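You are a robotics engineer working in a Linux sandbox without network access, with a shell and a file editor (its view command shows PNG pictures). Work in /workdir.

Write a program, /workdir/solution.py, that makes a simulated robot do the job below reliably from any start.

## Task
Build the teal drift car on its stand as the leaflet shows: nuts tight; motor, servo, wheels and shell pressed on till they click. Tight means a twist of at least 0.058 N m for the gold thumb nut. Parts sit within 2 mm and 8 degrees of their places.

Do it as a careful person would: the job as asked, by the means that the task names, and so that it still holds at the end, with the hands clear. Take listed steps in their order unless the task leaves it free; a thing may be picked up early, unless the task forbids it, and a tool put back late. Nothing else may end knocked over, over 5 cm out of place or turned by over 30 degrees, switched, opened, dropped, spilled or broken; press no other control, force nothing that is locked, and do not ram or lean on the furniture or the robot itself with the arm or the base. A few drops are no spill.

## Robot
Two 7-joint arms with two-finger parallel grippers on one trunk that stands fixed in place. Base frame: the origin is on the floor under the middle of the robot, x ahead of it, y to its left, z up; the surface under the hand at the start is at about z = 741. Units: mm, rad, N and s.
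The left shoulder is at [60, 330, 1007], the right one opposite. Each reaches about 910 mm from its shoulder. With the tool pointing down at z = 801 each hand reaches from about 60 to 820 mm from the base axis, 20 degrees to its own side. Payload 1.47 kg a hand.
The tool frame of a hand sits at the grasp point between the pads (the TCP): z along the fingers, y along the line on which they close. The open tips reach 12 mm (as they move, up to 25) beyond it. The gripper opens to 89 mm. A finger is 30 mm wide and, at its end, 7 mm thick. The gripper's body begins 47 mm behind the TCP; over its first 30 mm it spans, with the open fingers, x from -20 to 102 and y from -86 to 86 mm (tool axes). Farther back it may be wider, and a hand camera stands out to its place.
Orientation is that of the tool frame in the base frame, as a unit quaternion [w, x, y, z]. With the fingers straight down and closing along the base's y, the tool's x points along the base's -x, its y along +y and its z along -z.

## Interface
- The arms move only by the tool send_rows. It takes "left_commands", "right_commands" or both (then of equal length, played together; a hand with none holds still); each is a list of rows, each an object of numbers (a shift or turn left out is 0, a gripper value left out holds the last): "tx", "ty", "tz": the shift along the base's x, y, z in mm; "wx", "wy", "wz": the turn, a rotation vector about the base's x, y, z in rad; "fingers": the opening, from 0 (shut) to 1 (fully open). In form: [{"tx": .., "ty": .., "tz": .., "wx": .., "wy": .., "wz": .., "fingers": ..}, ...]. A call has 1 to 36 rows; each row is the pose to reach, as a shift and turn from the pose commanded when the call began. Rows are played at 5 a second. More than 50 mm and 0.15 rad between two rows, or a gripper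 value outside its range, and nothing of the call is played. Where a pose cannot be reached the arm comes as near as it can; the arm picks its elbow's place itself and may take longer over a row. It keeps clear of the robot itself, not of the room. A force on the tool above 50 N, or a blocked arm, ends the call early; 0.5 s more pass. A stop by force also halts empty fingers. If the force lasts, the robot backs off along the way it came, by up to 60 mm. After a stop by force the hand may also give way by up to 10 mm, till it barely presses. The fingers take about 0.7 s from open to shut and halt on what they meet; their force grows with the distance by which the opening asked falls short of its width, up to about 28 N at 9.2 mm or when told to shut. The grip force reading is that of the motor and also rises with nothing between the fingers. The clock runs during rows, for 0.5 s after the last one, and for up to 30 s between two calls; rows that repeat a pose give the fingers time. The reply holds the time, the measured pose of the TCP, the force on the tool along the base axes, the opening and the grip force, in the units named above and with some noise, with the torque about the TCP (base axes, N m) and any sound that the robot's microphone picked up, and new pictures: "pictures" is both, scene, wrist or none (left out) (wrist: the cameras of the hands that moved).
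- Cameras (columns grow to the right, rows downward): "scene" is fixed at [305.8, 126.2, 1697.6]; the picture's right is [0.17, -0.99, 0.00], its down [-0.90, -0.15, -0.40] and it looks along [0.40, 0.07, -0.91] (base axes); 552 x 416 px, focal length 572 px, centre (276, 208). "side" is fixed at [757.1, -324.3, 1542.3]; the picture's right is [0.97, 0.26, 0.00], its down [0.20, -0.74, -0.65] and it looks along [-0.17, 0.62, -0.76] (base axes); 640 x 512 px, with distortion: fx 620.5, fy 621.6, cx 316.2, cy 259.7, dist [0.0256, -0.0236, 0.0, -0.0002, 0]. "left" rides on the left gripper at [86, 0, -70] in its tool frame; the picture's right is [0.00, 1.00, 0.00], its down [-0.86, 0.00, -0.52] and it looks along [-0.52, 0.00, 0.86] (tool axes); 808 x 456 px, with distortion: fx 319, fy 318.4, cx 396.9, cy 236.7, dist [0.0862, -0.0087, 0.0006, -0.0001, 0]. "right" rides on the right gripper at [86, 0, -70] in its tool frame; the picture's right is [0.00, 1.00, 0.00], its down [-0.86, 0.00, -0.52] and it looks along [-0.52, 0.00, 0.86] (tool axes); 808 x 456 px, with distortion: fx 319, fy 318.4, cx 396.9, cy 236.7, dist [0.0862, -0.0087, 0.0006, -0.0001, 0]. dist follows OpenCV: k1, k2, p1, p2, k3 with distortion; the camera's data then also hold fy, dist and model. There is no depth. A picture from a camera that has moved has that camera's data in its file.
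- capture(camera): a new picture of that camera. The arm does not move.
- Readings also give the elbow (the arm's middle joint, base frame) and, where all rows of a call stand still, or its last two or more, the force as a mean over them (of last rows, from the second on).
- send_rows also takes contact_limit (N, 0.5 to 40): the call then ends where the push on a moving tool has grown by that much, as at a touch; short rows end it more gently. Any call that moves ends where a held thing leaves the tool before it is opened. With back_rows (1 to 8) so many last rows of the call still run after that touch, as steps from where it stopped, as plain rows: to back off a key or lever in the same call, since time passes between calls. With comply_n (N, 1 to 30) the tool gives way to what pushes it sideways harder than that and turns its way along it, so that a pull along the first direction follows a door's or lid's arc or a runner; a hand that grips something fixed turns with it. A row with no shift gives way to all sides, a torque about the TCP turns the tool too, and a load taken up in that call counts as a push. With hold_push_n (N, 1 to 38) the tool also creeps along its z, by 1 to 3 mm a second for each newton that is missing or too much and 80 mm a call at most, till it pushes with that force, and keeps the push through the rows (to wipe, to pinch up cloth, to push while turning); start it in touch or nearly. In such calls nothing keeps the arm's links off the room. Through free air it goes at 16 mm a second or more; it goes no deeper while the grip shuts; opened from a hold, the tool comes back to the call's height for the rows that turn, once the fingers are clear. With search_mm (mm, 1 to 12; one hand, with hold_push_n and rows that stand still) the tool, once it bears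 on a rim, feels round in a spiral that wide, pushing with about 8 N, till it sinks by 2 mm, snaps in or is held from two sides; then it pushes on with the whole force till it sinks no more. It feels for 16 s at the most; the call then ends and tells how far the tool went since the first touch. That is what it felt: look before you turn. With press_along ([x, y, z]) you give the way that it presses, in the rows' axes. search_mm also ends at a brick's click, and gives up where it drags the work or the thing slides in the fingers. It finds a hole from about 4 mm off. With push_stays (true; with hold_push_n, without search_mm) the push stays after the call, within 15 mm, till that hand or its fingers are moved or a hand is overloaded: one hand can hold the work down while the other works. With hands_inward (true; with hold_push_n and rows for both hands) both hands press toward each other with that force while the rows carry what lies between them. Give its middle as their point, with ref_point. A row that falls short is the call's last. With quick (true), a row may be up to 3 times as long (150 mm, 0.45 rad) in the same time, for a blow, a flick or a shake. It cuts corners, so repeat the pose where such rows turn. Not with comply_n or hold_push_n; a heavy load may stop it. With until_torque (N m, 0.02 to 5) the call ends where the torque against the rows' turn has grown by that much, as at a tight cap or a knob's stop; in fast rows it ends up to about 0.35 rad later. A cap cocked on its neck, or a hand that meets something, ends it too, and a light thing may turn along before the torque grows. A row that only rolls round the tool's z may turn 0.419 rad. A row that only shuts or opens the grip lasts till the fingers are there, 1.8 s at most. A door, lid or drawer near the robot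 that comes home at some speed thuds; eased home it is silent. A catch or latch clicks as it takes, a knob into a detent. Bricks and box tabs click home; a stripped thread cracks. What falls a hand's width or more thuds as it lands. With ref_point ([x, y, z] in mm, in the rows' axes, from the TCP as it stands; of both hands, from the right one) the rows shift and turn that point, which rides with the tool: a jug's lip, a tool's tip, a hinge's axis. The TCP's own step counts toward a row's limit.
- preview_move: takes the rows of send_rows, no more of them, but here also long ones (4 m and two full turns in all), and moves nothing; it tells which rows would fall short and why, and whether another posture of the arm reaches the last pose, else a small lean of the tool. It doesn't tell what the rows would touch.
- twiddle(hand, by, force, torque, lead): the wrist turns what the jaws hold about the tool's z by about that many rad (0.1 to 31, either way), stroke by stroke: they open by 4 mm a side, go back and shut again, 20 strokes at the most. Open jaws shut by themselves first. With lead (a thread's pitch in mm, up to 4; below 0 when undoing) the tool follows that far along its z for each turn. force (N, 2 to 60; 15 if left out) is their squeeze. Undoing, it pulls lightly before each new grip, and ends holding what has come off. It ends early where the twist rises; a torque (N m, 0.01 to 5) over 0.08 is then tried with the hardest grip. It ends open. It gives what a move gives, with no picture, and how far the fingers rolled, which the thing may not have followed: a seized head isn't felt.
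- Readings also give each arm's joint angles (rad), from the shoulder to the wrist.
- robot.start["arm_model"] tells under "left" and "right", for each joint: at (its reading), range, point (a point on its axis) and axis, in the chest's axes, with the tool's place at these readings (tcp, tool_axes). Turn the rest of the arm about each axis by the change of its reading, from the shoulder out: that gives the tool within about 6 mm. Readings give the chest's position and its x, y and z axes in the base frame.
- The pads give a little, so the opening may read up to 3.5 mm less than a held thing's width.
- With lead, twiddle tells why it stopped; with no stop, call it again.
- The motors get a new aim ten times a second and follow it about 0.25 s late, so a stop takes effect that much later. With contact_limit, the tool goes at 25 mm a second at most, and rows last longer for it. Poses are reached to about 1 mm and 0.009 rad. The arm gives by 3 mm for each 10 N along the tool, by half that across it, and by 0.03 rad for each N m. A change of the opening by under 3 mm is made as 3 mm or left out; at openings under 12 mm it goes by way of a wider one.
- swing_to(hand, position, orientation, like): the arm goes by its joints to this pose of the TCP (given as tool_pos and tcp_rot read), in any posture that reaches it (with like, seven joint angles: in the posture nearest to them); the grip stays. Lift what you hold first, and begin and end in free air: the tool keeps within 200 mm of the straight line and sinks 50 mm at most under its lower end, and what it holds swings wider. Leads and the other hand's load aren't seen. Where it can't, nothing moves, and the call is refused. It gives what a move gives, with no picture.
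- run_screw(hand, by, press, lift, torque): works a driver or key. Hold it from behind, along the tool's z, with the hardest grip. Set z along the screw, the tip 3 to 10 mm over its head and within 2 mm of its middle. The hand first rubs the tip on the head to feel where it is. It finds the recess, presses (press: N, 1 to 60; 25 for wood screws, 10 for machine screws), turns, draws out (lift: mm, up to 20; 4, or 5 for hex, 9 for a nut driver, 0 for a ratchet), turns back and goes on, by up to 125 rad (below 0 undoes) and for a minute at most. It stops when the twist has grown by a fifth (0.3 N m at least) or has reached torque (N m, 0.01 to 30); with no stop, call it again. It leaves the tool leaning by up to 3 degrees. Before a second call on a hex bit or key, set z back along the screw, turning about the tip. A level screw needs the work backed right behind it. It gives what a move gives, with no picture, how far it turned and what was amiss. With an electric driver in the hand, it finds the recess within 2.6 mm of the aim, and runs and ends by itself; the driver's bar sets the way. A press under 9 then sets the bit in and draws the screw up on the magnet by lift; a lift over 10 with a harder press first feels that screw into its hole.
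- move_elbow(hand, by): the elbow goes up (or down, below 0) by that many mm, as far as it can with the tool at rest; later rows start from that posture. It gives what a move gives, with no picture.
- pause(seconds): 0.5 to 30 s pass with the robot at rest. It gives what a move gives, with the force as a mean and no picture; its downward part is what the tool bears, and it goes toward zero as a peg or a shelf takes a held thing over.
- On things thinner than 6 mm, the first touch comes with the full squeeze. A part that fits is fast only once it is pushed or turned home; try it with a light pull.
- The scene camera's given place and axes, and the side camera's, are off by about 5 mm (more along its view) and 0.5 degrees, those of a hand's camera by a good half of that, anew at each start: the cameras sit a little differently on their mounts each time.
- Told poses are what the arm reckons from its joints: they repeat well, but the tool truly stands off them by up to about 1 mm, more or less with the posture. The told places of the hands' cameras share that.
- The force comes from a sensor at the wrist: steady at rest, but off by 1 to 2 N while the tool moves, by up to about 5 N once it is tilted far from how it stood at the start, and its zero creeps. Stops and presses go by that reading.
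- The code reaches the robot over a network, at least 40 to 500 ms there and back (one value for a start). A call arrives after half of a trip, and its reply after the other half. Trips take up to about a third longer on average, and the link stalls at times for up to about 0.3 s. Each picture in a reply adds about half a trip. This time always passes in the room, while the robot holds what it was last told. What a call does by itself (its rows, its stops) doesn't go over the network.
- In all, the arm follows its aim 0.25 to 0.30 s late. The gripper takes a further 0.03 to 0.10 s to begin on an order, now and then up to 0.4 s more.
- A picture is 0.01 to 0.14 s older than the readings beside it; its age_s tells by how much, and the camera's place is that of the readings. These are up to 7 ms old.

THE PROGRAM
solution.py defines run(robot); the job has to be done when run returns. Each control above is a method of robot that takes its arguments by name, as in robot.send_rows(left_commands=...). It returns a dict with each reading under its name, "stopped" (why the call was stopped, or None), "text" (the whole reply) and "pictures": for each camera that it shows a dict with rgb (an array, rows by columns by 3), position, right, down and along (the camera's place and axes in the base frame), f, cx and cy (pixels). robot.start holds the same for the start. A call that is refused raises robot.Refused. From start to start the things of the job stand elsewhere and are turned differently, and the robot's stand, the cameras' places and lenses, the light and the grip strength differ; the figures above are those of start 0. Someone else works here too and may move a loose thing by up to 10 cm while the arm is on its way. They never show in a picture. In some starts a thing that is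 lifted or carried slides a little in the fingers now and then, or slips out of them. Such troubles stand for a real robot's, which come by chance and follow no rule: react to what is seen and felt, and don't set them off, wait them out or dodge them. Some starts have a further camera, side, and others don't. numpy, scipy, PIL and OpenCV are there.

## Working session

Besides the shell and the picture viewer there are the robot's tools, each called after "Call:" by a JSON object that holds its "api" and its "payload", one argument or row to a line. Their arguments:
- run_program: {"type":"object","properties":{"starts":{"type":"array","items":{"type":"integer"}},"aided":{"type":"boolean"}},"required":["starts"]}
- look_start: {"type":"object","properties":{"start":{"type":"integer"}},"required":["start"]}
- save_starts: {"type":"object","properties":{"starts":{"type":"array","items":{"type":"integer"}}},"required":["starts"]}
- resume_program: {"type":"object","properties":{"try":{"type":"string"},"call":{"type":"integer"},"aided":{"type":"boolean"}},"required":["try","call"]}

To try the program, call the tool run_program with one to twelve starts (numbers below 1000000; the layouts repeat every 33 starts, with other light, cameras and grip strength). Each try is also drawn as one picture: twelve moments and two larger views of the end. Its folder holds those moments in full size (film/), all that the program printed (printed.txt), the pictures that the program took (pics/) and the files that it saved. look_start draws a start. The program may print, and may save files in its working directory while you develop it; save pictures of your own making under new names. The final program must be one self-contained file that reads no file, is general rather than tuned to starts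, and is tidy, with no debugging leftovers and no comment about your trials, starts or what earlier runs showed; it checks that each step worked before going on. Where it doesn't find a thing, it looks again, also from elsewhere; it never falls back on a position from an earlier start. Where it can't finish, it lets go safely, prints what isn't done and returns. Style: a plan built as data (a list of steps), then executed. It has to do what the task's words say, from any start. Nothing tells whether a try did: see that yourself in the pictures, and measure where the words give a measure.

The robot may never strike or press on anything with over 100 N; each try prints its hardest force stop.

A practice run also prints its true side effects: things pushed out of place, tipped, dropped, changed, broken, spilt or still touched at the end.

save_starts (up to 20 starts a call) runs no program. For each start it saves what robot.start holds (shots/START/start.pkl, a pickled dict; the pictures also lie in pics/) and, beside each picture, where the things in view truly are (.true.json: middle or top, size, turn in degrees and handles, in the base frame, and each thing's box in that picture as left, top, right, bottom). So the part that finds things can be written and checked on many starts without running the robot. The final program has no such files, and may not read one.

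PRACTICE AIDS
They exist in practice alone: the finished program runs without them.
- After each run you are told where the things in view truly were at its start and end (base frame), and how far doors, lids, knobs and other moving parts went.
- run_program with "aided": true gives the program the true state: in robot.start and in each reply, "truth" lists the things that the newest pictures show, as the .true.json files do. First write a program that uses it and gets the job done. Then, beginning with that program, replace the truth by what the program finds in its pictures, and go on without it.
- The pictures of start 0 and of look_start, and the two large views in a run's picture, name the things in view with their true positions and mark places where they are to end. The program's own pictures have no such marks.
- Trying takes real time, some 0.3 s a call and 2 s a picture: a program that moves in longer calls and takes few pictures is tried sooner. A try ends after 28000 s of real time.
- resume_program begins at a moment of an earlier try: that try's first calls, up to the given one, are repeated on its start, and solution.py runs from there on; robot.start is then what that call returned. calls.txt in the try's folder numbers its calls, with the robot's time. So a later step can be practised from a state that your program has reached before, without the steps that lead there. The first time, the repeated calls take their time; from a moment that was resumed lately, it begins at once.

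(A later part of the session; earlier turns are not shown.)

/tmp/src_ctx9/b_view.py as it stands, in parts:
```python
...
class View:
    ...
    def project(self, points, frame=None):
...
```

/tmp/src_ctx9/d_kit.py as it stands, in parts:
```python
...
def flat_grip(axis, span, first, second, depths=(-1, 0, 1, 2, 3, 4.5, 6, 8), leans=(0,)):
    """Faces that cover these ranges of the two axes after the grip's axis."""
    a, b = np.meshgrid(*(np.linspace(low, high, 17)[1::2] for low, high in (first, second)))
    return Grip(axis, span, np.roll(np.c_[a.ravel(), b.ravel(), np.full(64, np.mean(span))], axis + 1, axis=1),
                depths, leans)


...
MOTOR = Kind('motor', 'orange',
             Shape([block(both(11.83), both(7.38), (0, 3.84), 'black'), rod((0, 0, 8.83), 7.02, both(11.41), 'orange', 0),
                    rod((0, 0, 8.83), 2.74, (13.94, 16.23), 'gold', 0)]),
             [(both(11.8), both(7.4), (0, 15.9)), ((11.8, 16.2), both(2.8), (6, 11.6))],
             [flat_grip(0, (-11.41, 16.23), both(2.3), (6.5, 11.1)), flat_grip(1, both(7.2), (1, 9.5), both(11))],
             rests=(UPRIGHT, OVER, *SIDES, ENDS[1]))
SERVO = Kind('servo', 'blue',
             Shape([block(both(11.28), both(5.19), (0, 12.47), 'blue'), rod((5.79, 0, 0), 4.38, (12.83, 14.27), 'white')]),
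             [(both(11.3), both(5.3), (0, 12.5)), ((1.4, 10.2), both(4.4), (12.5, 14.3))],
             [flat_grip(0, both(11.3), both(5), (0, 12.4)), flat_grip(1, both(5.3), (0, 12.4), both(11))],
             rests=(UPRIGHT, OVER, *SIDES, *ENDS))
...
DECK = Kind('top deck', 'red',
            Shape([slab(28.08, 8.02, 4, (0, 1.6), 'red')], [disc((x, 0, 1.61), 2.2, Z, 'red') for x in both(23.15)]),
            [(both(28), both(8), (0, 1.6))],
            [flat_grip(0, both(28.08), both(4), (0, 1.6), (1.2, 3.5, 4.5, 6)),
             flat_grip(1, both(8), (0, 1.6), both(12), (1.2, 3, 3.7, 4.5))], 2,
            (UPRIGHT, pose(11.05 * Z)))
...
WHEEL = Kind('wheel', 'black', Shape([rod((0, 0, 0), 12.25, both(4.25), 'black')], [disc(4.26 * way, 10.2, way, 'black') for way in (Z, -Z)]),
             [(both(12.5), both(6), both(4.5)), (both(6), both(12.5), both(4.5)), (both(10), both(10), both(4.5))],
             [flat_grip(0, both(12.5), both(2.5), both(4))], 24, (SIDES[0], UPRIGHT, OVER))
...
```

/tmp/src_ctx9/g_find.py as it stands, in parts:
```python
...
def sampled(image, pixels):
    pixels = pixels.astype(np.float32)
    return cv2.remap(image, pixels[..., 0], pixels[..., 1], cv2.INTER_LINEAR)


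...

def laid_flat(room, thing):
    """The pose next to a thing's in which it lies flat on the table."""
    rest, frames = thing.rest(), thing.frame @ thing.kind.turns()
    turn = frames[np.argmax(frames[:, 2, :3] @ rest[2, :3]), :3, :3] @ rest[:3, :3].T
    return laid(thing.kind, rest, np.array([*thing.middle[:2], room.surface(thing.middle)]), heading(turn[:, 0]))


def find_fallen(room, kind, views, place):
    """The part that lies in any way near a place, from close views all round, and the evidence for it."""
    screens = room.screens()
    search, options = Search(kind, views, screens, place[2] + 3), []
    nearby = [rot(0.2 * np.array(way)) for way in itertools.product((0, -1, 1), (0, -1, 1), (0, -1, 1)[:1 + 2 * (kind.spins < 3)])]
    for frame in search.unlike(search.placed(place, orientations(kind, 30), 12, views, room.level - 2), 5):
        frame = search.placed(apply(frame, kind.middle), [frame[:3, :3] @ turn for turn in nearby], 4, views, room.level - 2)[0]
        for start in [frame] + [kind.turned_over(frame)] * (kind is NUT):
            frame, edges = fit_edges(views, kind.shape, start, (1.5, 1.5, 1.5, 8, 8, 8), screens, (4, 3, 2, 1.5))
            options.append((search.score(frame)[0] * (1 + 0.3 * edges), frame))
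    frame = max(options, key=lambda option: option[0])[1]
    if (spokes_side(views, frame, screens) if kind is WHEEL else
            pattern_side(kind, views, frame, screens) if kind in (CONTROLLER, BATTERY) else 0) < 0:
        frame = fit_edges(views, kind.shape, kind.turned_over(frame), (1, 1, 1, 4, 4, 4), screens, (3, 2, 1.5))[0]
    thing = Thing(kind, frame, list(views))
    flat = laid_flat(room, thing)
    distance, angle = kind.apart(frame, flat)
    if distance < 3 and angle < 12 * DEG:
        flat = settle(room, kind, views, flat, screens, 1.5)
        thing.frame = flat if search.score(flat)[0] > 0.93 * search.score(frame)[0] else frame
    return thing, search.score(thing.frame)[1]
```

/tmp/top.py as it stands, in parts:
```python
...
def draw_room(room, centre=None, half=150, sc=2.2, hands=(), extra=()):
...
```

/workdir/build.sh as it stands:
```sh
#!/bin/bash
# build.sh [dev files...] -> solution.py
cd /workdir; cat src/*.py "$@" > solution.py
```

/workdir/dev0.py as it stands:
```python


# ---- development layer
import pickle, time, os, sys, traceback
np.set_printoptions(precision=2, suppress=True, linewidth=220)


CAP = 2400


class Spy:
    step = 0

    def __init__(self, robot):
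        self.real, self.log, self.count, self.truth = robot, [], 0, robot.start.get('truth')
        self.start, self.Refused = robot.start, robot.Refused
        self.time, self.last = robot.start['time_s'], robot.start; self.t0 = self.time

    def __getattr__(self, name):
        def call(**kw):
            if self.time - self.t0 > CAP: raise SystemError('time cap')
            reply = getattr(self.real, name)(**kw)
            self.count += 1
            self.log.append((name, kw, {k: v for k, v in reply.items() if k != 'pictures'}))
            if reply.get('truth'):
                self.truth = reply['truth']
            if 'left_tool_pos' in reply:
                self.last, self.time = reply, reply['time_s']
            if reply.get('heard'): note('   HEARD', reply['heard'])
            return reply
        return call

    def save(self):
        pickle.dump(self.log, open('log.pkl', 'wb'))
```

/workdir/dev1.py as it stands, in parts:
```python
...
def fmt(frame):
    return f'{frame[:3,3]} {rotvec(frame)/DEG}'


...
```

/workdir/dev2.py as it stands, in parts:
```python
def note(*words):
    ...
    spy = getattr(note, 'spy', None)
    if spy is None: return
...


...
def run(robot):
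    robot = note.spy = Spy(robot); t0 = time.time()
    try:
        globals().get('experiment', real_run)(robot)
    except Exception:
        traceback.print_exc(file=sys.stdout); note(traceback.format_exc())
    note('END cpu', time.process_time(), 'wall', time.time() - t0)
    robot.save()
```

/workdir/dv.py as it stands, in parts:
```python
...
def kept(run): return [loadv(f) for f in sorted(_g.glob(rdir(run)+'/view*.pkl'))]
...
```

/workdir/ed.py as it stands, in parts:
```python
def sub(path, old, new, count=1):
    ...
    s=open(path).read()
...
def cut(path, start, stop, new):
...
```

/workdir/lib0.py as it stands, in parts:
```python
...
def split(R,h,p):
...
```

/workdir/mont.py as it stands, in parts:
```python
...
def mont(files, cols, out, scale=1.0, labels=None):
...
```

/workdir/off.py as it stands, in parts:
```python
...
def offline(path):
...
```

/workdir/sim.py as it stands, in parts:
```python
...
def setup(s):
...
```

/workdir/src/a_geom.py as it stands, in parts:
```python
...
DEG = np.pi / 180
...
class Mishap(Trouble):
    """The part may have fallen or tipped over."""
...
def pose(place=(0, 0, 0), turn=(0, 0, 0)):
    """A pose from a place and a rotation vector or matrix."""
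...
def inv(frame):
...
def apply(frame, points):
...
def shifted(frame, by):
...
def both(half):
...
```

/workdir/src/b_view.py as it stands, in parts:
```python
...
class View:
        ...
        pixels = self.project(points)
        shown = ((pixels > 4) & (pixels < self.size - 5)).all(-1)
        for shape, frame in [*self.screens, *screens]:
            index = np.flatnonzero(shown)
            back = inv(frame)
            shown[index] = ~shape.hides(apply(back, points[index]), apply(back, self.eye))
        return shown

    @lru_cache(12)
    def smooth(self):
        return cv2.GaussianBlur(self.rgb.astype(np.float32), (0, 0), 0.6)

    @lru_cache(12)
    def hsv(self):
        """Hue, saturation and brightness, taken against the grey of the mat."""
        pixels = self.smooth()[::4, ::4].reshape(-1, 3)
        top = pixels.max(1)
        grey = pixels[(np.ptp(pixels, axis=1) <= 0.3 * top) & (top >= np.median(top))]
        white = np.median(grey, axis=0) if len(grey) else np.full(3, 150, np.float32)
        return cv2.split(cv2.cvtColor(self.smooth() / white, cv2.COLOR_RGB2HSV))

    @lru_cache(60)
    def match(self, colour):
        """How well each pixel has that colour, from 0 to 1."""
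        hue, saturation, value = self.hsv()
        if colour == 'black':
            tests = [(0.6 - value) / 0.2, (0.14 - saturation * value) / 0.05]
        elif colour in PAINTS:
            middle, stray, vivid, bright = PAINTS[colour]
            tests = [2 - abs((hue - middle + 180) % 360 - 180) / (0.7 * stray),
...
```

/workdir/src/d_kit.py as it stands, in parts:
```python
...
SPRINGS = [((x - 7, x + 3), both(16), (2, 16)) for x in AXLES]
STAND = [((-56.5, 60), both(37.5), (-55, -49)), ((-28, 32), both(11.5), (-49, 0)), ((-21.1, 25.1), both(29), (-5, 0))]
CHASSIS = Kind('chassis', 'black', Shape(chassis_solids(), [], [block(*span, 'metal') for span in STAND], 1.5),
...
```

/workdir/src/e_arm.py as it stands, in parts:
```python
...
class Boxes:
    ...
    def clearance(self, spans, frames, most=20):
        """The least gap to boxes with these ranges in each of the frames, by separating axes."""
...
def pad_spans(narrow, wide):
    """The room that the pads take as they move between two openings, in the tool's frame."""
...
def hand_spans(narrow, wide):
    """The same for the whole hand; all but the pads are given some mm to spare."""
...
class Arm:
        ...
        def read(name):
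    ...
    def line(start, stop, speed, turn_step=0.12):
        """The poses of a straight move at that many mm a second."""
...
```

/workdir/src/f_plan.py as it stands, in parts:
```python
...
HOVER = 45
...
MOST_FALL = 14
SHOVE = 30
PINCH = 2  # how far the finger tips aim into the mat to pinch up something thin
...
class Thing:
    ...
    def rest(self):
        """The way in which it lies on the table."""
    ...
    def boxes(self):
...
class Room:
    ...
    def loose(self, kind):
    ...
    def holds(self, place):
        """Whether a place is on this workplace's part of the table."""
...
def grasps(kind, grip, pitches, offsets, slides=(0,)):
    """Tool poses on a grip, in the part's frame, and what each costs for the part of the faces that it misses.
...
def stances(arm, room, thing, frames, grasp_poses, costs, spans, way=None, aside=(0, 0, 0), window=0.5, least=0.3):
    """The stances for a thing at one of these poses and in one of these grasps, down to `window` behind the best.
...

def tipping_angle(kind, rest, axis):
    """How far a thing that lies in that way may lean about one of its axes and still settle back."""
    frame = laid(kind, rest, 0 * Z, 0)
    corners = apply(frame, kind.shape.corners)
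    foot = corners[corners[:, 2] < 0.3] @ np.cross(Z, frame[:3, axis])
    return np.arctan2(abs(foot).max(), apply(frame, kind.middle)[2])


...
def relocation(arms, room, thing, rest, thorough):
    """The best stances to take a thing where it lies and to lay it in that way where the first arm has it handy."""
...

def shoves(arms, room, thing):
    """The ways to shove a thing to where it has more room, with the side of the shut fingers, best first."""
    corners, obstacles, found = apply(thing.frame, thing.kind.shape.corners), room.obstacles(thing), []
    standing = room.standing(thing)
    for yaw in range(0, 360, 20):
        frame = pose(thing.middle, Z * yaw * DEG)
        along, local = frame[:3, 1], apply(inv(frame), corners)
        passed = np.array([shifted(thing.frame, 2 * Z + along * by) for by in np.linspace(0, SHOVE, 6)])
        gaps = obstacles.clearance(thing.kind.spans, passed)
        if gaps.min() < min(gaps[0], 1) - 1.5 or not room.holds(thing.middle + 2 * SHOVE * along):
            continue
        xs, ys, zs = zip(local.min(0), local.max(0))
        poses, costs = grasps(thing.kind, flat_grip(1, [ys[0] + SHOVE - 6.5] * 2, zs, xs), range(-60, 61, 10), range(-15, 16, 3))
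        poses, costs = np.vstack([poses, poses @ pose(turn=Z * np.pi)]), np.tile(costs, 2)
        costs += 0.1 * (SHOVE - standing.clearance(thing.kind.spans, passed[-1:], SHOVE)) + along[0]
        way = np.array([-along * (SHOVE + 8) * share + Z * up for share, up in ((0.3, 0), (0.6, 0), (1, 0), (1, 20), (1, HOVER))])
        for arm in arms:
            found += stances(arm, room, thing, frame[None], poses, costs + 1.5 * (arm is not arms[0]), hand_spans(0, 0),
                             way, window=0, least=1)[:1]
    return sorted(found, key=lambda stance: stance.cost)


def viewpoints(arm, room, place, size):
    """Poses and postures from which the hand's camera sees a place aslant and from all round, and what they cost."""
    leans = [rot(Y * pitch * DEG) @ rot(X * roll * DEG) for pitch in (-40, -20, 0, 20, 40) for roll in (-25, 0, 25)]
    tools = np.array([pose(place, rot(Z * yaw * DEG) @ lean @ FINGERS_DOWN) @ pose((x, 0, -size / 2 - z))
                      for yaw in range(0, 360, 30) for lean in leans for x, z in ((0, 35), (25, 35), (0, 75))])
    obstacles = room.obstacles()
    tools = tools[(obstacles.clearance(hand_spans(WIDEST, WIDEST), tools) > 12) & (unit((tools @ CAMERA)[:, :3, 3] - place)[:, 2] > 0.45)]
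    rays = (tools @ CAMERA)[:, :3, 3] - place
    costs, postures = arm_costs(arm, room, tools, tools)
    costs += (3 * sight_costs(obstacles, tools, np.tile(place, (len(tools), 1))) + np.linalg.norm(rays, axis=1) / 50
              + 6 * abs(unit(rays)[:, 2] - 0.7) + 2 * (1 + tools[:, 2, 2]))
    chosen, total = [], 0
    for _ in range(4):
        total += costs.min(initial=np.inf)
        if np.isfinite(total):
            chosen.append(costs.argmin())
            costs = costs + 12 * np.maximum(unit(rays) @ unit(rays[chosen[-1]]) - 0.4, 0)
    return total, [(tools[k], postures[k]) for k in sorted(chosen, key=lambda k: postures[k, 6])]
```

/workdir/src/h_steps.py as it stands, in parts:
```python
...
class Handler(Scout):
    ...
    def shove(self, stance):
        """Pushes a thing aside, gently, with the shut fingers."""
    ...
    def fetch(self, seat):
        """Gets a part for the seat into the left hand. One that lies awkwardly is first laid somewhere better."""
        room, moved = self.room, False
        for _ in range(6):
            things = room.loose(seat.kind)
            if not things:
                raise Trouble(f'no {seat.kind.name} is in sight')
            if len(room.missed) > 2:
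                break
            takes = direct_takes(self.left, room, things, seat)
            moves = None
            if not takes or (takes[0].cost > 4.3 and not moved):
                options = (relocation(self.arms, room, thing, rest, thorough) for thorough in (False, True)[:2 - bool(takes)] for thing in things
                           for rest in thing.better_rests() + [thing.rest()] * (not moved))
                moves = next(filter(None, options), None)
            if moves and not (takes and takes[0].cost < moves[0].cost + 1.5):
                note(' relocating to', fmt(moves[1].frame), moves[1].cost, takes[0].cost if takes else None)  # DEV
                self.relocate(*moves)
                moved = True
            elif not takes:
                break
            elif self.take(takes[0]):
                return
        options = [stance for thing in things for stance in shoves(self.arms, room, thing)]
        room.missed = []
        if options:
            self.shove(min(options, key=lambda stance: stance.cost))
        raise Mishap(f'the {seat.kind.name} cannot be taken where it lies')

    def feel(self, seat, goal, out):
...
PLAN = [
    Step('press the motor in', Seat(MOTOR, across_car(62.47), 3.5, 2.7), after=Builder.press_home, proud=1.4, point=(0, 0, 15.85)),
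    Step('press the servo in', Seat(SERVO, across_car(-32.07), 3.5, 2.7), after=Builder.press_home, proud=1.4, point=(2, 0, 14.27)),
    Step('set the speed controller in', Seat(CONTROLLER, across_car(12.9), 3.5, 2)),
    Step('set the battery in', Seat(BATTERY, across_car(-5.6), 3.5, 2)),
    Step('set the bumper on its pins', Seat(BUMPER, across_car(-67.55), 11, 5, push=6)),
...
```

```bash
cd /workdir && ls runs/027_start44/state* | tail -3; ls runs/027_start51/state* | tail -3;  ls runs/027_start41/state* | tail -3; cat > /tmp/a.py <<'E'
exec(open('sim.py').read().split("if __name__")[0])
import glob
def case(s,kind):
    job,k=offline(sorted(glob.glob(f'runs/027_start{s}/state*stock*'))[-1]); return job,job.room.loose(kind)[0]
for s,kind in ((44,WHEEL),(51,DECK)):
    job,thing=case(s,kind); room=job.room; print(s,fmt(inv(room.car)@thing.frame),thing.frame[:3,2])
    corners, obstacles = apply(thing.frame, thing.kind.shape.corners), room.obstacles(thing)
    for yaw in range(0,360,20):
        frame = pose(thing.middle, Z * yaw * DEG)
        along, local = frame[:3, 1], apply(inv(frame), corners)
        passed = np.array([shifted(thing.frame, 2 * Z + along * by) for by in np.linspace(0, SHOVE, 6)])
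        gaps = obstacles.clearance(thing.kind.spans, passed)
        xs, ys, zs = zip(local.min(0), local.max(0))
        poses, costs = grasps(thing.kind, flat_grip(1, [ys[0] + SHOVE - 6.5] * 2, zs, xs), range(-60, 61, 10), range(-15, 16, 3))
        poses=np.vstack([poses, poses @ pose(turn=Z * np.pi)])
        tools=frame@poses
        way = np.array([0*Z]+[-along * (SHOVE + 8) * share + Z * up for share, up in ((0.3, 0), (0.6, 0), (1, 0), (1, 20), (1, HOVER))])
        g=np.array([obstacles.clearance(hand_spans(0,0),np.array([shifted(t,w) for t in tools]),6) for w in way])
        b=g.min(0).argmax(); b2=g[:4].min(0).argmax()
        print(yaw,along[:2],gaps.round(1),len(poses),g[:,b].round(1),g[:,b2].round(1))
E
OMP_NUM_THREADS=1 python3 /tmp/a.py
```

```text
runs/027_start44/state_0587_stock194.pkl
runs/027_start44/state_0641_stock212.pkl
runs/027_start44/state_0683_stock226.pkl
runs/027_start51/state_0271_stock85.pkl
runs/027_start51/state_0297_stock95.pkl
runs/027_start51/state_0321_stock105.pkl
runs/027_start41/state_0213_stock67.pkl
runs/027_start41/state_0245_stock77.pkl
runs/027_start41/state_0277_stock87.pkl
44 [ 61.72 -18.49 -44.9 ] [14.95 25.32 61.91] [0.47 0.01 0.88]
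0 [0. 1.] [1.6 1.6 1.6 1.6 1.6 1.6] 2284 [5.  4.9 4.9 4.9 6.  6. ] [5.  4.9 4.9 4.9 6.  6. ]
20 [-0.34  0.94] [ 1.6  0.6 -0.3 -1.3 -2.2 -3.1] 2284 [1.6 2.6 6.  6.  6.  6. ] [1.6 2.6 6.  6.  6.  6. ]
40 [-0.64  0.77] [ 1.6 -0.2 -2.  -3.8 -4.3 -4.3] 2284 [-0.8 -0.8 -0.8  5.8  6.   6. ] [-0.8 -0.8 -0.8  5.8  6.   6. ]
60 [-0.87  0.5 ] [  1.6  -0.8  -3.2  -4.3  -5.4 -10.6] 2284 [-4.3 -3.1 -0.2  0.5  4.6  6. ] [-4.3 -3.1 -0.2  0.5  4.6  6. ]
80 [-0.98  0.17] [  1.6  -1.2  -3.9  -4.3  -6.5 -10.1] 2284 [3.3 3.3 6.  6.  6.  6. ] [3.3 3.3 6.  6.  6.  6. ]
100 [-0.98 -0.17] [ 1.6 -1.2 -3.9 -4.3 -4.3 -4.3] 2284 [5.9 5.9 6.  6.  4.3 6. ] [5.9 5.9 6.  6.  4.3 6. ]
120 [-0.87 -0.5 ] [ 1.6 -0.8 -3.2 -4.3 -4.3 -4.3] 2284 [2.3 3.7 4.6 4.6 6.  6. ] [5.9 5.9 6.  6.  0.9 6. ]
140 [-0.64 -0.77] [ 1.6 -0.2 -2.  -3.7 -4.2 -3.3] 2284 [1.1 1.8 1.8 1.8 6.  3.8] [ 5.9  5.9  6.   6.  -5.3  2.1]
160 [-0.34 -0.94] [ 1.6  0.6 -0.3 -1.3 -2.2 -1.7] 2284 [ 1.8  1.8  1.8  1.8  4.8 -1.5] [  4.9   4.6   4.6   6.  -10.1  -3.5]
180 [-0. -1.] [1.6 1.6 1.6 1.6 1.6 1.6] 2284 [-2.7 -2.7 -2.7 -2.7  3.3 -5.9] [ 4.9  4.9  5.   5.  -8.7 -7.3]
200 [ 0.34 -0.94] [1.6 1.8 1.8 1.8 1.8 1.8] 2284 [ 4.2  2.3 -1.  -2.  -9.8 -7.8] [  5.7   2.3   1.3   0.6 -12.7  -5.9]
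220 [ 0.64 -0.77] [1.6 1.8 1.8 1.8 1.8 1.8] 2284 [ -7.9 -10.  -10.1 -10.1 -11.8 -11.7] [ -0.5  -0.8  -0.8  -0.8 -13.7 -12.8]
240 [ 0.87 -0.5 ] [1.6 1.8 1.8 1.8 1.8 1.8] 2284 [ -4.8  -4.8  -4.8  -9.7 -10.2  -9.6] [ -0.2  -3.8  -4.3  -4.3 -15.3 -13.3]
260 [ 0.98 -0.17] [1.6 1.8 1.8 1.8 1.8 1.8] 2284 [ 1.6 -4.5 -4.5 -4.5 -3.2 -4.7] [ 5.8  3.3  3.3 -3.3 -6.7 -4.8]
280 [0.98 0.17] [1.6 1.8 1.8 1.8 1.8 1.8] 2284 [2.7 1.9 1.9 1.9 1.5 1.5] [2.7 1.9 1.9 1.9 1.5 1.5]
300 [0.87 0.5 ] [1.6 1.8 1.8 1.8 1.8 1.8] 2284 [4.6 3.3 2.3 3.3 6.  3.2] [6.  5.9 5.9 5.9 0.9 0.9]
320 [0.64 0.77] [1.6 1.8 1.8 1.8 1.8 1.8] 2284 [6.  5.9 5.9 5.9 3.9 4.2] [6.  5.9 5.9 5.9 3.9 4.2]
340 [0.34 0.94] [1.6 1.8 1.8 1.8 1.8 1.8] 2284 [4.6 4.6 5.9 5.9 6.  6. ] [4.6 4.6 5.9 5.9 6.  6. ]
51 [ 13.82 -25.48   4.34] [ 9.08  0.94 22.67] [ 0.05 -0.15  0.99]
0 [0. 1.] [-2.1 -4.9 -6.3 -7.2 -7.2 -7.2] 1688 [-1.2  0.8  6.   6.   6.   6. ] [-1.2  0.8  6.   6.   6.   6. ]
20 [-0.34  0.94] [-2.1 -5.4 -6.4 -7.3 -7.3 -7.3] 1688 [-3.6 -1.2  0.8  6.   6.   6. ] [-3.6 -1.2  0.8  6.   6.   6. ]
40 [-0.64  0.77] [-2.1 -5.1 -6.3 -7.2 -7.3 -7.3] 1688 [-2.  -0.4 -1.9  1.3  6.   6. ] [-2.  -0.4 -1.9  1.3  6.   6. ]
60 [-0.87  0.5 ] [-2.1 -4.2 -6.  -6.7 -7.1 -7.2] 1658 [1.3 2.4 6.  6.  6.  6. ] [1.3 2.4 6.  6.  6.  6. ]
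80 [-0.98  0.17] [-2.1 -2.6 -5.4 -5.9 -6.3 -6.8] 1688 [1.3 2.  2.4 3.2 6.  6. ] [1.3 2.  2.4 3.2 6.  6. ]
100 [-0.98 -0.17] [-2.1 -0.7 -2.  -3.3 -4.7 -5.2] 1816 [-1.9 -1.2 -2.2  1.4  5.6  6. ] [-1.9 -1.2 -2.2  1.4  5.6  6. ]
120 [-0.87 -0.5 ] [-2.1  1.4  2.1  2.5  2.7  2.9] 1840 [-4.4 -2.3 -5.9 -8.5 -3.6  6. ] [-4.4 -2.3 -5.9 -8.5 -3.6  6. ]
140 [-0.64 -0.77] [-2.1  2.4  3.   3.5  4.1  4.8] 1716 [-9.  -4.8 -6.2 -8.3  4.2  6. ] [-9.  -4.8 -6.2 -8.3  4.2  6. ]
160 [-0.34 -0.94] [-2.1  2.   3.4  4.2  4.9  6.6] 1678 [-4.7 -3.1 -4.5 -4.   1.6  6. ] [-4.7 -3.1 -4.5 -4.   1.6  6. ]
180 [-0. -1.] [-2.1  0.3  3.4  4.6  6.6 10.6] 1688 [-3.4 -3.1 -3.1 -3.1  6.   6. ] [-3.4 -3.1 -3.1 -3.1  6.   6. ]
200 [ 0.34 -0.94] [-2.1 -1.8 -0.6 -0.1  3.2  8.8] 1688 [ 0.8 -2.7 -3.6 -4.7  2.8  6. ] [ 0.8 -2.7 -3.6 -4.7  2.8  6. ]
220 [ 0.64 -0.77] [-2.1 -3.8 -3.8 -1.5  1.3  7. ] 1688 [-4.3 -3.  -6.9 -8.   6.   6. ] [-4.3 -3.  -6.9 -8.   6.   6. ]
240 [ 0.87 -0.5 ] [-2.1 -5.6 -5.3 -3.4 -1.4  2.3] 1658 [ 0.4 -2.8 -7.  -2.3  6.   6. ] [ 0.4 -2.8 -7.  -2.3  6.   6. ]
260 [ 0.98 -0.17] [-2.1 -7.1 -6.2 -5.1 -3.7 -1.5] 1688 [ 0.9  0.5 -0.   0.5  6.   6. ] [ 0.9  0.5 -0.   0.5  6.   6. ]
280 [0.98 0.17] [-2.1 -7.6 -7.6 -7.5 -7.  -6.7] 1816 [0.7 1.7 2.7 4.  6.  6. ] [0.7 1.7 2.7 4.  6.  6. ]
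300 [0.87 0.5 ] [-2.1 -7.6 -7.6 -7.8 -7.7 -7.6] 1840 [0.8 0.8 3.3 6.  6.  6. ] [0.8 0.8 3.3 6.  6.  6. ]
320 [0.64 0.77] [-2.1 -7.4 -7.8 -7.8 -7.7 -7.5] 1716 [0.8 0.8 6.  6.  6.  6. ] [0.8 0.8 6.  6.  6.  6. ]
340 [0.34 0.94] [-2.1 -6.1 -7.6 -7.7 -7.6 -7.3] 1678 [0.8 0.8 6.  6.  6.  6. ] [0.8 0.8 6.  6.  6.  6. ]
```

```bash
cd /workdir && cat > /tmp/a.py <<'E'
exec(open('off.py').read())
import glob
ims=[]
for s in (44,41):
  V=kept(f'runs/027_start{s}'); job,k=offline(sorted(glob.glob(f'runs/027_start{s}/state*stock*'))[-1]); car=job.room.car
  R=[v for v in V if v.tag=='round' and np.linalg.norm((v.place-car[:3,3])[:2])<75][-4:]
  for v in R[:3]:
    sc=3.2; xs=np.arange(-75,85,1/sc); ys=np.arange(-50,50,1/sc)
    P=apply(car,np.stack([*np.meshgrid(xs,ys[::-1]),np.full((len(ys),len(xs)),-50.)],-1))
    im=gam(sampled(v.rgb,v.project(P)),0.7).copy()
    for x in (-56.5,60): cv2.line(im,(int((x+75)*sc),0),(int((x+75)*sc),999),(255,0,0),1)
    for y in (-37.5,37.5): cv2.line(im,(0,int((50-y)*sc)),(999,int((50-y)*sc)),(255,0,0),1)
    ims.append(im)
mont([i[...,::-1].copy() for i in ims],3,'v/m.png')
E
OMP_NUM_THREADS=1 python3 /tmp/a.py
```

```text
(no output)
```

View /workdir/v/m.png

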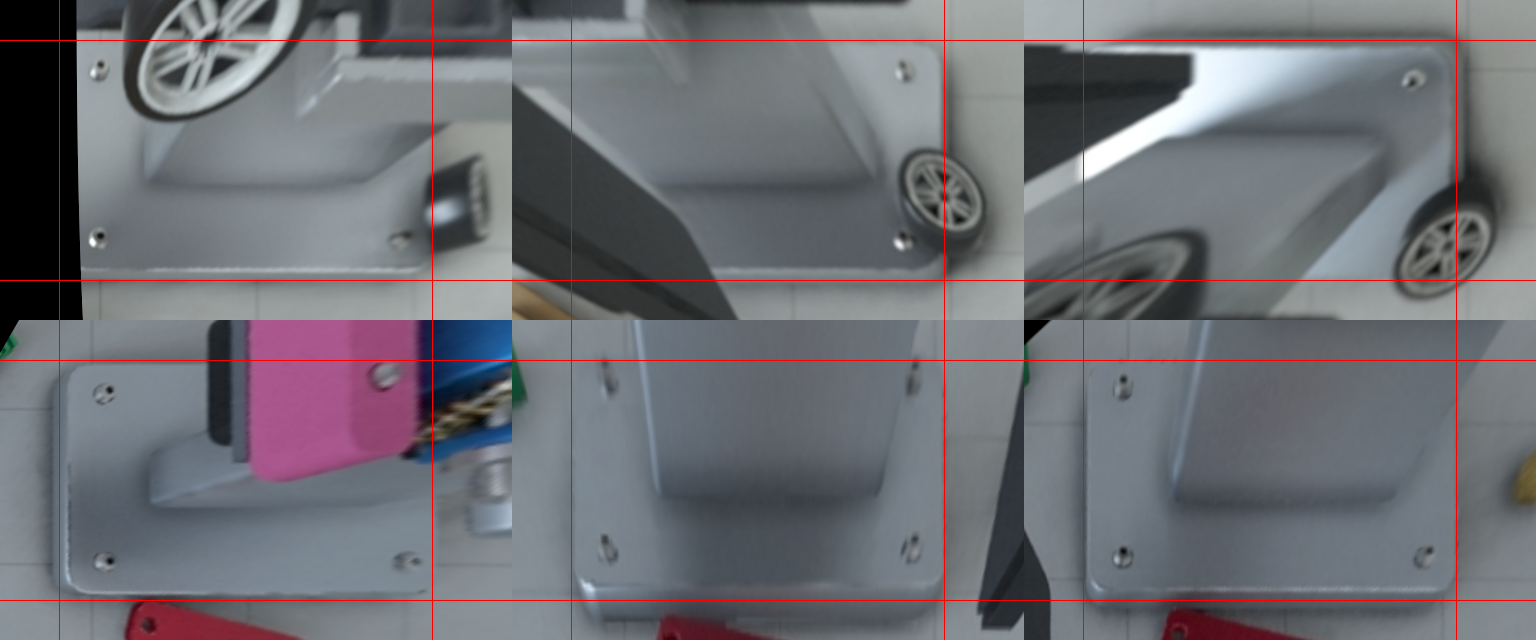

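```bash
cd /workdir && cat > /tmp/e.py <<'E'
exec(open('ed.py').read())
sub('d', "((-56.5, 60), both(37.5), (-55, -49))", "((-56, 60), both(36.5), (-55, -49.5))")
sub('f', "SHOVE = 30", "SHOVE = 35")
cut('f', "def shoves(arms, room, thing):", "def viewpoints(", '''def shoves(arms, room, thing):
    """The ways to shove a thing to where it has more room, with the back of the shut fingers, best first.
    Each stance's frame has its y along the shove."""
    corners, obstacles, found = apply(thing.frame, thing.kind.shape.corners), room.obstacles(thing), []
    standing = room.standing(thing)
    for yaw in range(0, 360, 20):
        frame = pose(thing.middle, Z * yaw * DEG)
        along, local = frame[:3, 1], apply(inv(frame), corners)
        passed = np.array([shifted(thing.frame, 2 * Z + along * by) for by in np.linspace(0, SHOVE, 6)])
        gaps = obstacles.clearance(thing.kind.spans, passed)
        if gaps.min() < min(gaps[0], 1) - 1.5 or not room.holds(thing.middle + 2 * SHOVE * along):
            continue
        xs, ys, zs = zip(local.min(0), local.max(0))
        poses, costs = grasps(thing.kind, flat_grip(1, [ys[0] + SHOVE - 6.5] * 2, zs, xs), range(-60, 61, 15), range(-15, 16, 5))
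        edge = pose(Y * (ys[0] + SHOVE))
        poses = np.vstack([edge @ pose(turn=X * lean * DEG) @ inv(edge) @ poses @ pose(turn=Z * roll)
                           for lean in (0, 20, 40) for roll in (0, np.pi)])
        costs = np.tile(costs, 6) + 0.1 * (SHOVE - standing.clearance(thing.kind.spans, passed[-1:], SHOVE)) + along[0]
        way = np.array([-along * (SHOVE + 8) * share + Z * up for share, up in ((0.3, 0), (0.6, 0), (1, 0), (1, 20), (1, HOVER))])
        for arm in arms:
            options = stances(arm, room, thing, frame[None], poses, costs + 1.5 * (arm is not arms[0]), hand_spans(0, 0),
                              way, window=0, least=1)
            found += [replace(stance, thing=thing) for stance in options[:1]]
    return sorted(found, key=lambda stance: stance.cost)


def frees(arms, room, shove):
    """Whether a thing could be taken after that shove."""
    thing, before = shove.thing, shove.thing.frame
    thing.frame = shifted(before, SHOVE * shove.frame[:3, 1])
    thing.frame = laid_flat(room, thing)
    way = relocation(arms, room, thing, thing.rest(), False)
    thing.frame = before
    return bool(way)


''')
s=open('src/g_find.py').read(); a=s.index("def laid_flat("); b=s.index("def find_fallen("); fn=s[a:b]
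open('src/g_find.py','w').write(s[:a]+s[b:])
sub('f', "def tipping_angle(", fn+"def tipping_angle(")
cut('h', "        options = [stance for thing in things for stance in shoves(", "        raise Mishap(f'the {seat.kind.name} cannot be taken", '''        room.missed = []
        options = sorted((stance for thing in things for stance in shoves(self.arms, room, thing)), key=lambda stance: stance.cost)
        if options:
            self.shove(next((stance for stance in options[:8] if frees(self.arms, room, stance)), options[0]))
''')
E
python3 /tmp/e.py; cat > /tmp/a.py <<'E'
exec(open('sim.py').read().split("if __name__")[0])
import glob
def case(s,kind):
    if s==19:
        job=setup(19); room=job.room; m=room.loose(MOTOR)[0]; m.frame=room.car@PLAN[0].seat.frame; m.seat=PLAN[0].seat
    else: job,k=offline(sorted(glob.glob(f'runs/027_start{s}/state*stock*'))[-1])
    return job,job.room.loose(kind)[0]
for s,kind in ((19,SERVO),(44,WHEEL),(41,DECK),(51,DECK)):
    job,thing=case(s,kind); room=job.room; t0=time.time(); o=shoves(job.arms,room,thing); print(s,len(o),f'{time.time()-t0:.0f}s', 'reloc',bool(relocation(job.arms,room,thing,thing.rest(),True)))
    for st in o[:8]:
        t0=time.time(); print('  ',st.arm.hand,round(st.cost,1),st.frame[:2,1],st.path[3][:3,3],st.path[0][:3,2],frees(job.arms,room,st),f'{time.time()-t0:.0f}s')
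E
OMP_NUM_THREADS=1 python3 /tmp/a.py
```

```text
19 3 21s reloc False
   left 5.9 [0. 1.] [745.   121.16 772.67] [ 0.  0. -1.] True 1s
   left 6.0 [-0. -1.] [745.   162.84 772.67] [ 0.  0. -1.] False 2s
   left 8.1 [ 0.87 -0.5 ] [719.4  168.33 773.67] [ 0.  0. -1.] False 2s
44 0 10s reloc False
41 2 7s reloc False
   left 7.0 [ 0.98 -0.17] [607.5   66.88 765.51] [ 0.  0. -1.] False 1s
   right 8.5 [ 0.98 -0.17] [607.5   66.88 765.51] [ 0.  0. -1.] False 1s
51 0 4s reloc False
```

```bash
cd /workdir && cat > /tmp/e.py <<'E'
exec(open('ed.py').read())
cut('f', "        edge = pose(Y * (ys[0] + SHOVE))", "        for arm in arms:\n            options = stances(arm, room, thing, frame[None]", '''        edge = pose(Y * (ys[0] + SHOVE))
        poses = np.vstack([edge @ pose(turn=X * lean * DEG) @ inv(edge) @ poses @ pose(turn=Z * roll)
                           for lean in (0, -15, 15, -30, 30) for roll in (0, np.pi)])
        way = np.array([-along * (SHOVE + 7) * share + Z * up for share, up in ((0.3, 0), (0.6, 0), (1, 0), (1, 20), (1, HOVER))])
        behind = thing.boxes().clearance(pad_spans(0, 0), pose(way[2]) @ frame @ poses, 2) > 1
        poses, costs = poses[behind], np.tile(costs, 10)[behind]
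        costs += 0.1 * (SHOVE - standing.clearance(thing.kind.spans, passed[-1:], SHOVE)) + along[0]
''')
E
python3 /tmp/e.py; OMP_NUM_THREADS=1 python3 /tmp/a.py
```

```text
19 3 24s reloc False
   left 5.8 [0. 1.] [745.   128.47 773.55] [ 0.   -0.26 -0.97] True 2s
   left 6.0 [-0. -1.] [745.   161.84 772.67] [ 0.  0. -1.] False 3s
   left 8.1 [ 0.87 -0.5 ] [720.26 167.83 773.67] [ 0.  0. -1.] False 2s
44 0 11s reloc False
41 2 8s reloc False
   left 6.3 [ 0.98 -0.17] [609.35  71.63 765.51] [ 0.  0. -1.] False 1s
   right 7.9 [ 0.98 -0.17] [609.35  71.63 765.51] [ 0.  0. -1.] False 1s
51 0 5s reloc False
```

```bash
cd /workdir && cat > /tmp/b.py <<'E'
exec(open('/tmp/top.py').read().split("if __name__")[0])
exec(open('/tmp/a.py').read().split("for s,kind in")[0])
ims=[]
for s,kind in ((19,SERVO),(44,WHEEL),(41,DECK)):
    job,thing=case(s,kind); ims.append(draw_room(job.room,thing.middle,110,2.2))
mont(ims,3,'v/m.png')
E
OMP_NUM_THREADS=1 python3 /tmp/b.py
```

```text
(no output)
```

View /workdir/v/m.png

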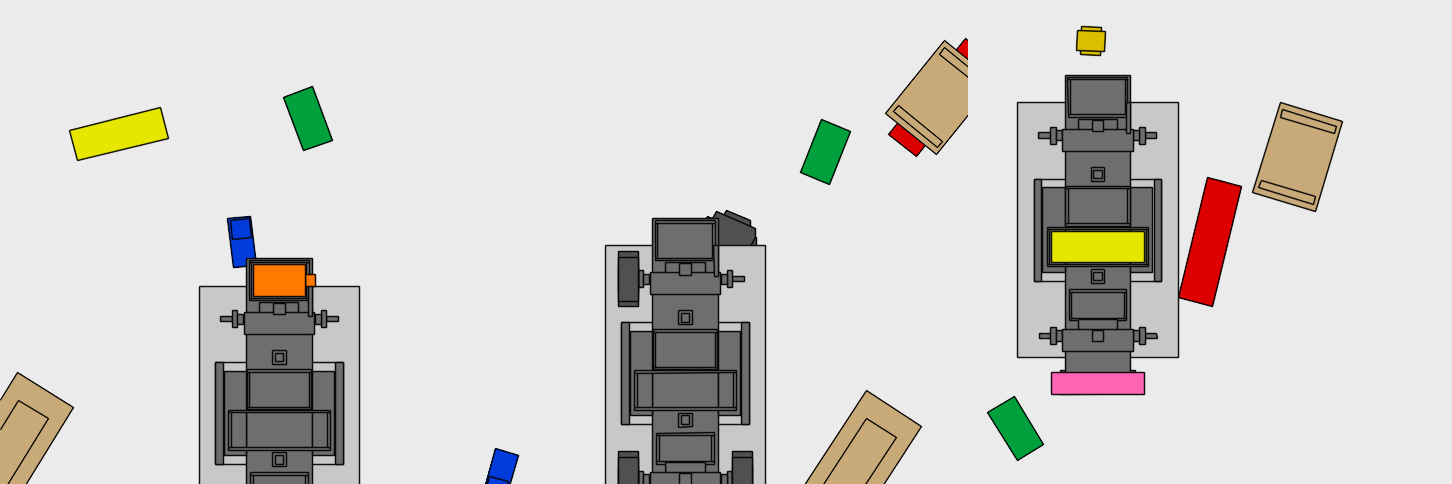

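```bash
cd /workdir && sed -i 's/^CAP = 2400/CAP = 3600/' dev0.py && ./build.sh dev0.py dev1.py dev2.py && python3 -c "exec(open('solution.py').read())"
```

```text
(no output)
```

Call:
{"api": "run_program", "payload": {
  "starts": [100,104,107,111,114,115,117,118,119,120,121,124]
}}

```text
start 100: the simulator could not run this start; take another

start 104: the simulator could not run this start; take another

start 107: the simulator could not run this start; take another

start 111: the simulator could not run this start; take another

start 114: the simulator could not run this start; take another

start 115: the simulator could not run this start; take another

start 117: the simulator could not run this start; take another

start 118: the simulator could not run this start; take another

start 119: the simulator could not run this start; take another

start 120: the simulator could not run this start; take another

start 121: the simulator could not run this start; take another

start 124: the simulator could not run this start; take another
```

```bash
cd /workdir; ls -dt runs/* | head -14; ls runs/029_start100 2>/dev/null | head; df -h /workdir /tmp | cat; du -sh runs; free -m
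```

```text
runs/029_start104
runs/029_start100
runs/029_start114
runs/029_start117
runs/029_start121
runs/029_start119
runs/029_start115
runs/029_start107
runs/029_start120
runs/029_start111
runs/029_start124
runs/029_start118
runs/028_start19
runs/027_start44
notes.txt
pics
printed.txt
solution.py
state_0031_over.pkl
state_0048_step1.pkl
state_0066_over.pkl
state_0082_step2.pkl
state_0100_over.pkl
state_0106_step3.pkl
Filesystem      Size  Used Avail Use% Mounted on
/dev/vda        252G   11G   71G  14% /
/dev/vda        252G   11G   71G  14% /
9.2G	runs
               total        used        free      shared  buff/cache   available
Mem:            3984         382        3329          13         508        3602
Swap:              0           0           0
```

```bash
cd /workdir && for d in runs/029_*; do echo $d $(ls $d | wc -l) $(stat -c %y $d/notes.txt | cut -c12-19) "$(tail -1 $d/notes.txt | cut -c1-110)" "| $(grep -c TROUBLE $d/notes.txt) | $(grep '==' $d/notes.txt | tail -1)"; done; cat runs/029_*/printed.txt | cut -c1-200 | head -40; dmesg 2>/dev/null | tail -5; ps aux --sort=-rss | head -5 | cut -c1-200
```

```text
runs/029_start100 45 17:10:01 [160 284s]   car [-0.39 -0.6   0.29  0.16 -0.06 -0.13] 0.80 | 0 | [129 195s] == set the bumper on its pins
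runs/029_start104 41 17:10:01 [164 274s]   car [-0.3  -0.06 -0.1  -0.07 -0.11  0.27] 0.70 | 0 | [147 214s] == set the battery in
runs/029_start107 48 17:10:02 [168 249s]  take top deck left at [690.46  32.49 754.2 ] cost 1.5 axis 0 off -0 depth 3.5 tilt 0 open +12 | 0 | [168 249s] == set the top deck on its studs
runs/029_start111 30 17:10:01 [120 224s]  take speed controller left at [573.22 151.22 747.19] cost 2.2 axis 0 off -0 depth 0.0 tilt 0 open  | 0 | [120 224s] == set the speed controller in
runs/029_start114 40 17:10:01 [118 224s]   hover [ 0.05 -0.02 -0.03 -0.01 -0.02  0.06] | 0 | [114 200s] == set the speed controller in
runs/029_start115 39 16:57:06 [133 248s]   shows 0.72 | 1 | [127 213s] == set the battery in
runs/029_start117 42 17:10:01 [127 204s]   car [ 0.41  0.3   0.06 -0.01 -0.1   1.02] 0.77 | 0 | [112 171s] == set the speed controller in
runs/029_start118 17 16:08:23 [56 126s] TROUBLE the servo cannot be taken where it lies | 1 | [49 78s] == press the servo in
runs/029_start119 30 17:10:01 [121 182s]   car [-0.5  -0.17 -0.47 -0.07 -0.02 -0.3 ] 0.73 | 0 | [106 152s] == set the speed controller in
runs/029_start120 29 16:13:09 [113 210s]   down [ 0.    0.13 -0.15  0.01 -0.25  0.14] [ 0.3 -0.3 -0.1] None | 0 | [106 164s] == set the speed controller in
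runs/029_start121 41 17:10:01 [146 233s]   held [ 0.08 -0.06  0.98] [-0.05 -0.6  -0.44] 0.44 9.90 | 0 | [129 184s] == set the bumper on its pins
runs/029_start124 29 17:10:01 [87 132s]  take servo left at [623.41 230.99 749.11] cost 3.0 axis 0 off 10 depth 0.0 tilt 10 open +12 | 1 | [48 71s] == press the servo in
press the servo in: the servo is not where it was
press the servo in: the servo cannot be taken where it lies
press the servo in: the part slipped out of the fingers
USER       PID %CPU %MEM    VSZ   RSS TTY      STAT START   TIME COMMAND
root         1  0.5  0.3  67480 14676 ?        S<Ll 06:08   3:25 /process_api --firecracker-init --addr 0.0.0.0:2024 --max-ws-buffer-size 32768 --block-local-connections --log-vsock-port 5002 --contro
agent    10539  0.0  0.1   7112  4212 ?        R    17:11   0:00 ps aux --sort=-rss
agent      446  0.0  0.0   6036  3480 ?        Ss   06:08   0:01 bash /dev/fd/3
```

```bash
cd /workdir && sed -i "s|^job,k=offline.*|job=setup(1); st=pickle.load(open(sorted(glob.glob('runs/029_start100/state*'))[0],'rb')); job.room.car=st['car']|" /tmp/a.py; OMP_NUM_THREADS=1 python3 /tmp/a.py; tail -12 runs/029_start118/notes.txt | cut -c1-200; tail -3 runs/029_start120/notes.txt | cut -c1-200; for s in 100 107 121; do ls -l --time-style=+%T runs/029_start$s/state* | awk '{print $6}' | tr '\n' ' '; echo; done
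```

```text
import 88 MB now, peak 88 0s
load 97 MB now, peak 97 0s
calib 108 MB now, peak 214 2s
car 202 MB now, peak 214 3s
stock 276 MB now, peak 276 8s
plan 294 MB now, peak 294 33s
viewpoints 280 MB now, peak 311 33s
[35 61s]   felt [ 0.07 -0.26  0.55] [0.5 0.8 4.9] []
[39 65s]   car [ 0.04  0.04  0.06  0.01 -0.08  1.53] 0.77
[39 65s]   inspect [0.81 0.29 0.63] 0.45 1.60 0.70 0.77
[42 68s]   car [-0.02  0.14  0.17  0.   -0.03  1.37] 0.65
[45 72s]   push 8 [-0.1  0.  -0.3] [-0.1  0.2  7.5] []
[46 73s]   push 12 [ 0.   0.  -0.4] [-0.7 -0.2 11.1] []
[47 74s]    HEARD snap
[47 74s]   push 16 [-0.2 -0.3 -1.5] [ 1.7 -0.6 14.8] ['snap']
[49 78s] == press the servo in
[49 78s]  shove left [745.62 128.28 772.69] [165.   0.   0.] [745.62 170.28 772.69] 5.87
[55 124s]   shoved [746.09 144.39 775.35] [-0.7  0.7  2.3] stop
[56 126s] TROUBLE the servo cannot be taken where it lies
[112 184s]   near [ 0.32 -0.31 -0.    0.   -0.    0.  ] 0.95
[112 184s]   shows 0.85
[113 210s]   down [ 0.    0.13 -0.15  0.01 -0.25  0.14] [ 0.3 -0.3 -0.1] None
16:03:40 16:04:02 16:04:26 16:04:45 16:05:06 16:05:13 16:05:32 16:05:39 
16:03:37 16:03:57 16:04:22 16:04:41 16:05:01 16:05:07 16:05:26 16:05:32 16:08:15 16:12:17 
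16:04:08 16:04:26 16:04:45 16:05:05 16:05:24 16:05:30 16:05:51 16:06:01 
```

```bash
cd /workdir && cat > /tmp/e.py <<'E'
exec(open('ed.py').read())
sub('b', "    @lru_cache(12)\n    def hsv", "    @lru_cache(4)\n    def hsv")
sub('b', "@lru_cache(60)", "@lru_cache(36)")
sub('dev2.py', "note('END cpu', time.process_time(), 'wall', time.time() - t0)", "note('END cpu', time.process_time(), 'wall', time.time() - t0, 'MB', __import__('resource').getrusage(0).ru_maxrss // 1024)")
E
python3 /tmp/e.py; OMP_NUM_THREADS=1 python3 /tmp/a.py; rm -rf runs/029_start*/view* runs/02[0-4]_*/view*.pkl; ./build.sh dev0.py dev1.py dev2.py
```

```text
import 88 MB now, peak 88 0s
load 98 MB now, peak 98 1s
calib 109 MB now, peak 214 2s
car 189 MB now, peak 214 3s
stock 241 MB now, peak 241 9s
plan 248 MB now, peak 248 32s
viewpoints 235 MB now, peak 266 32s
```

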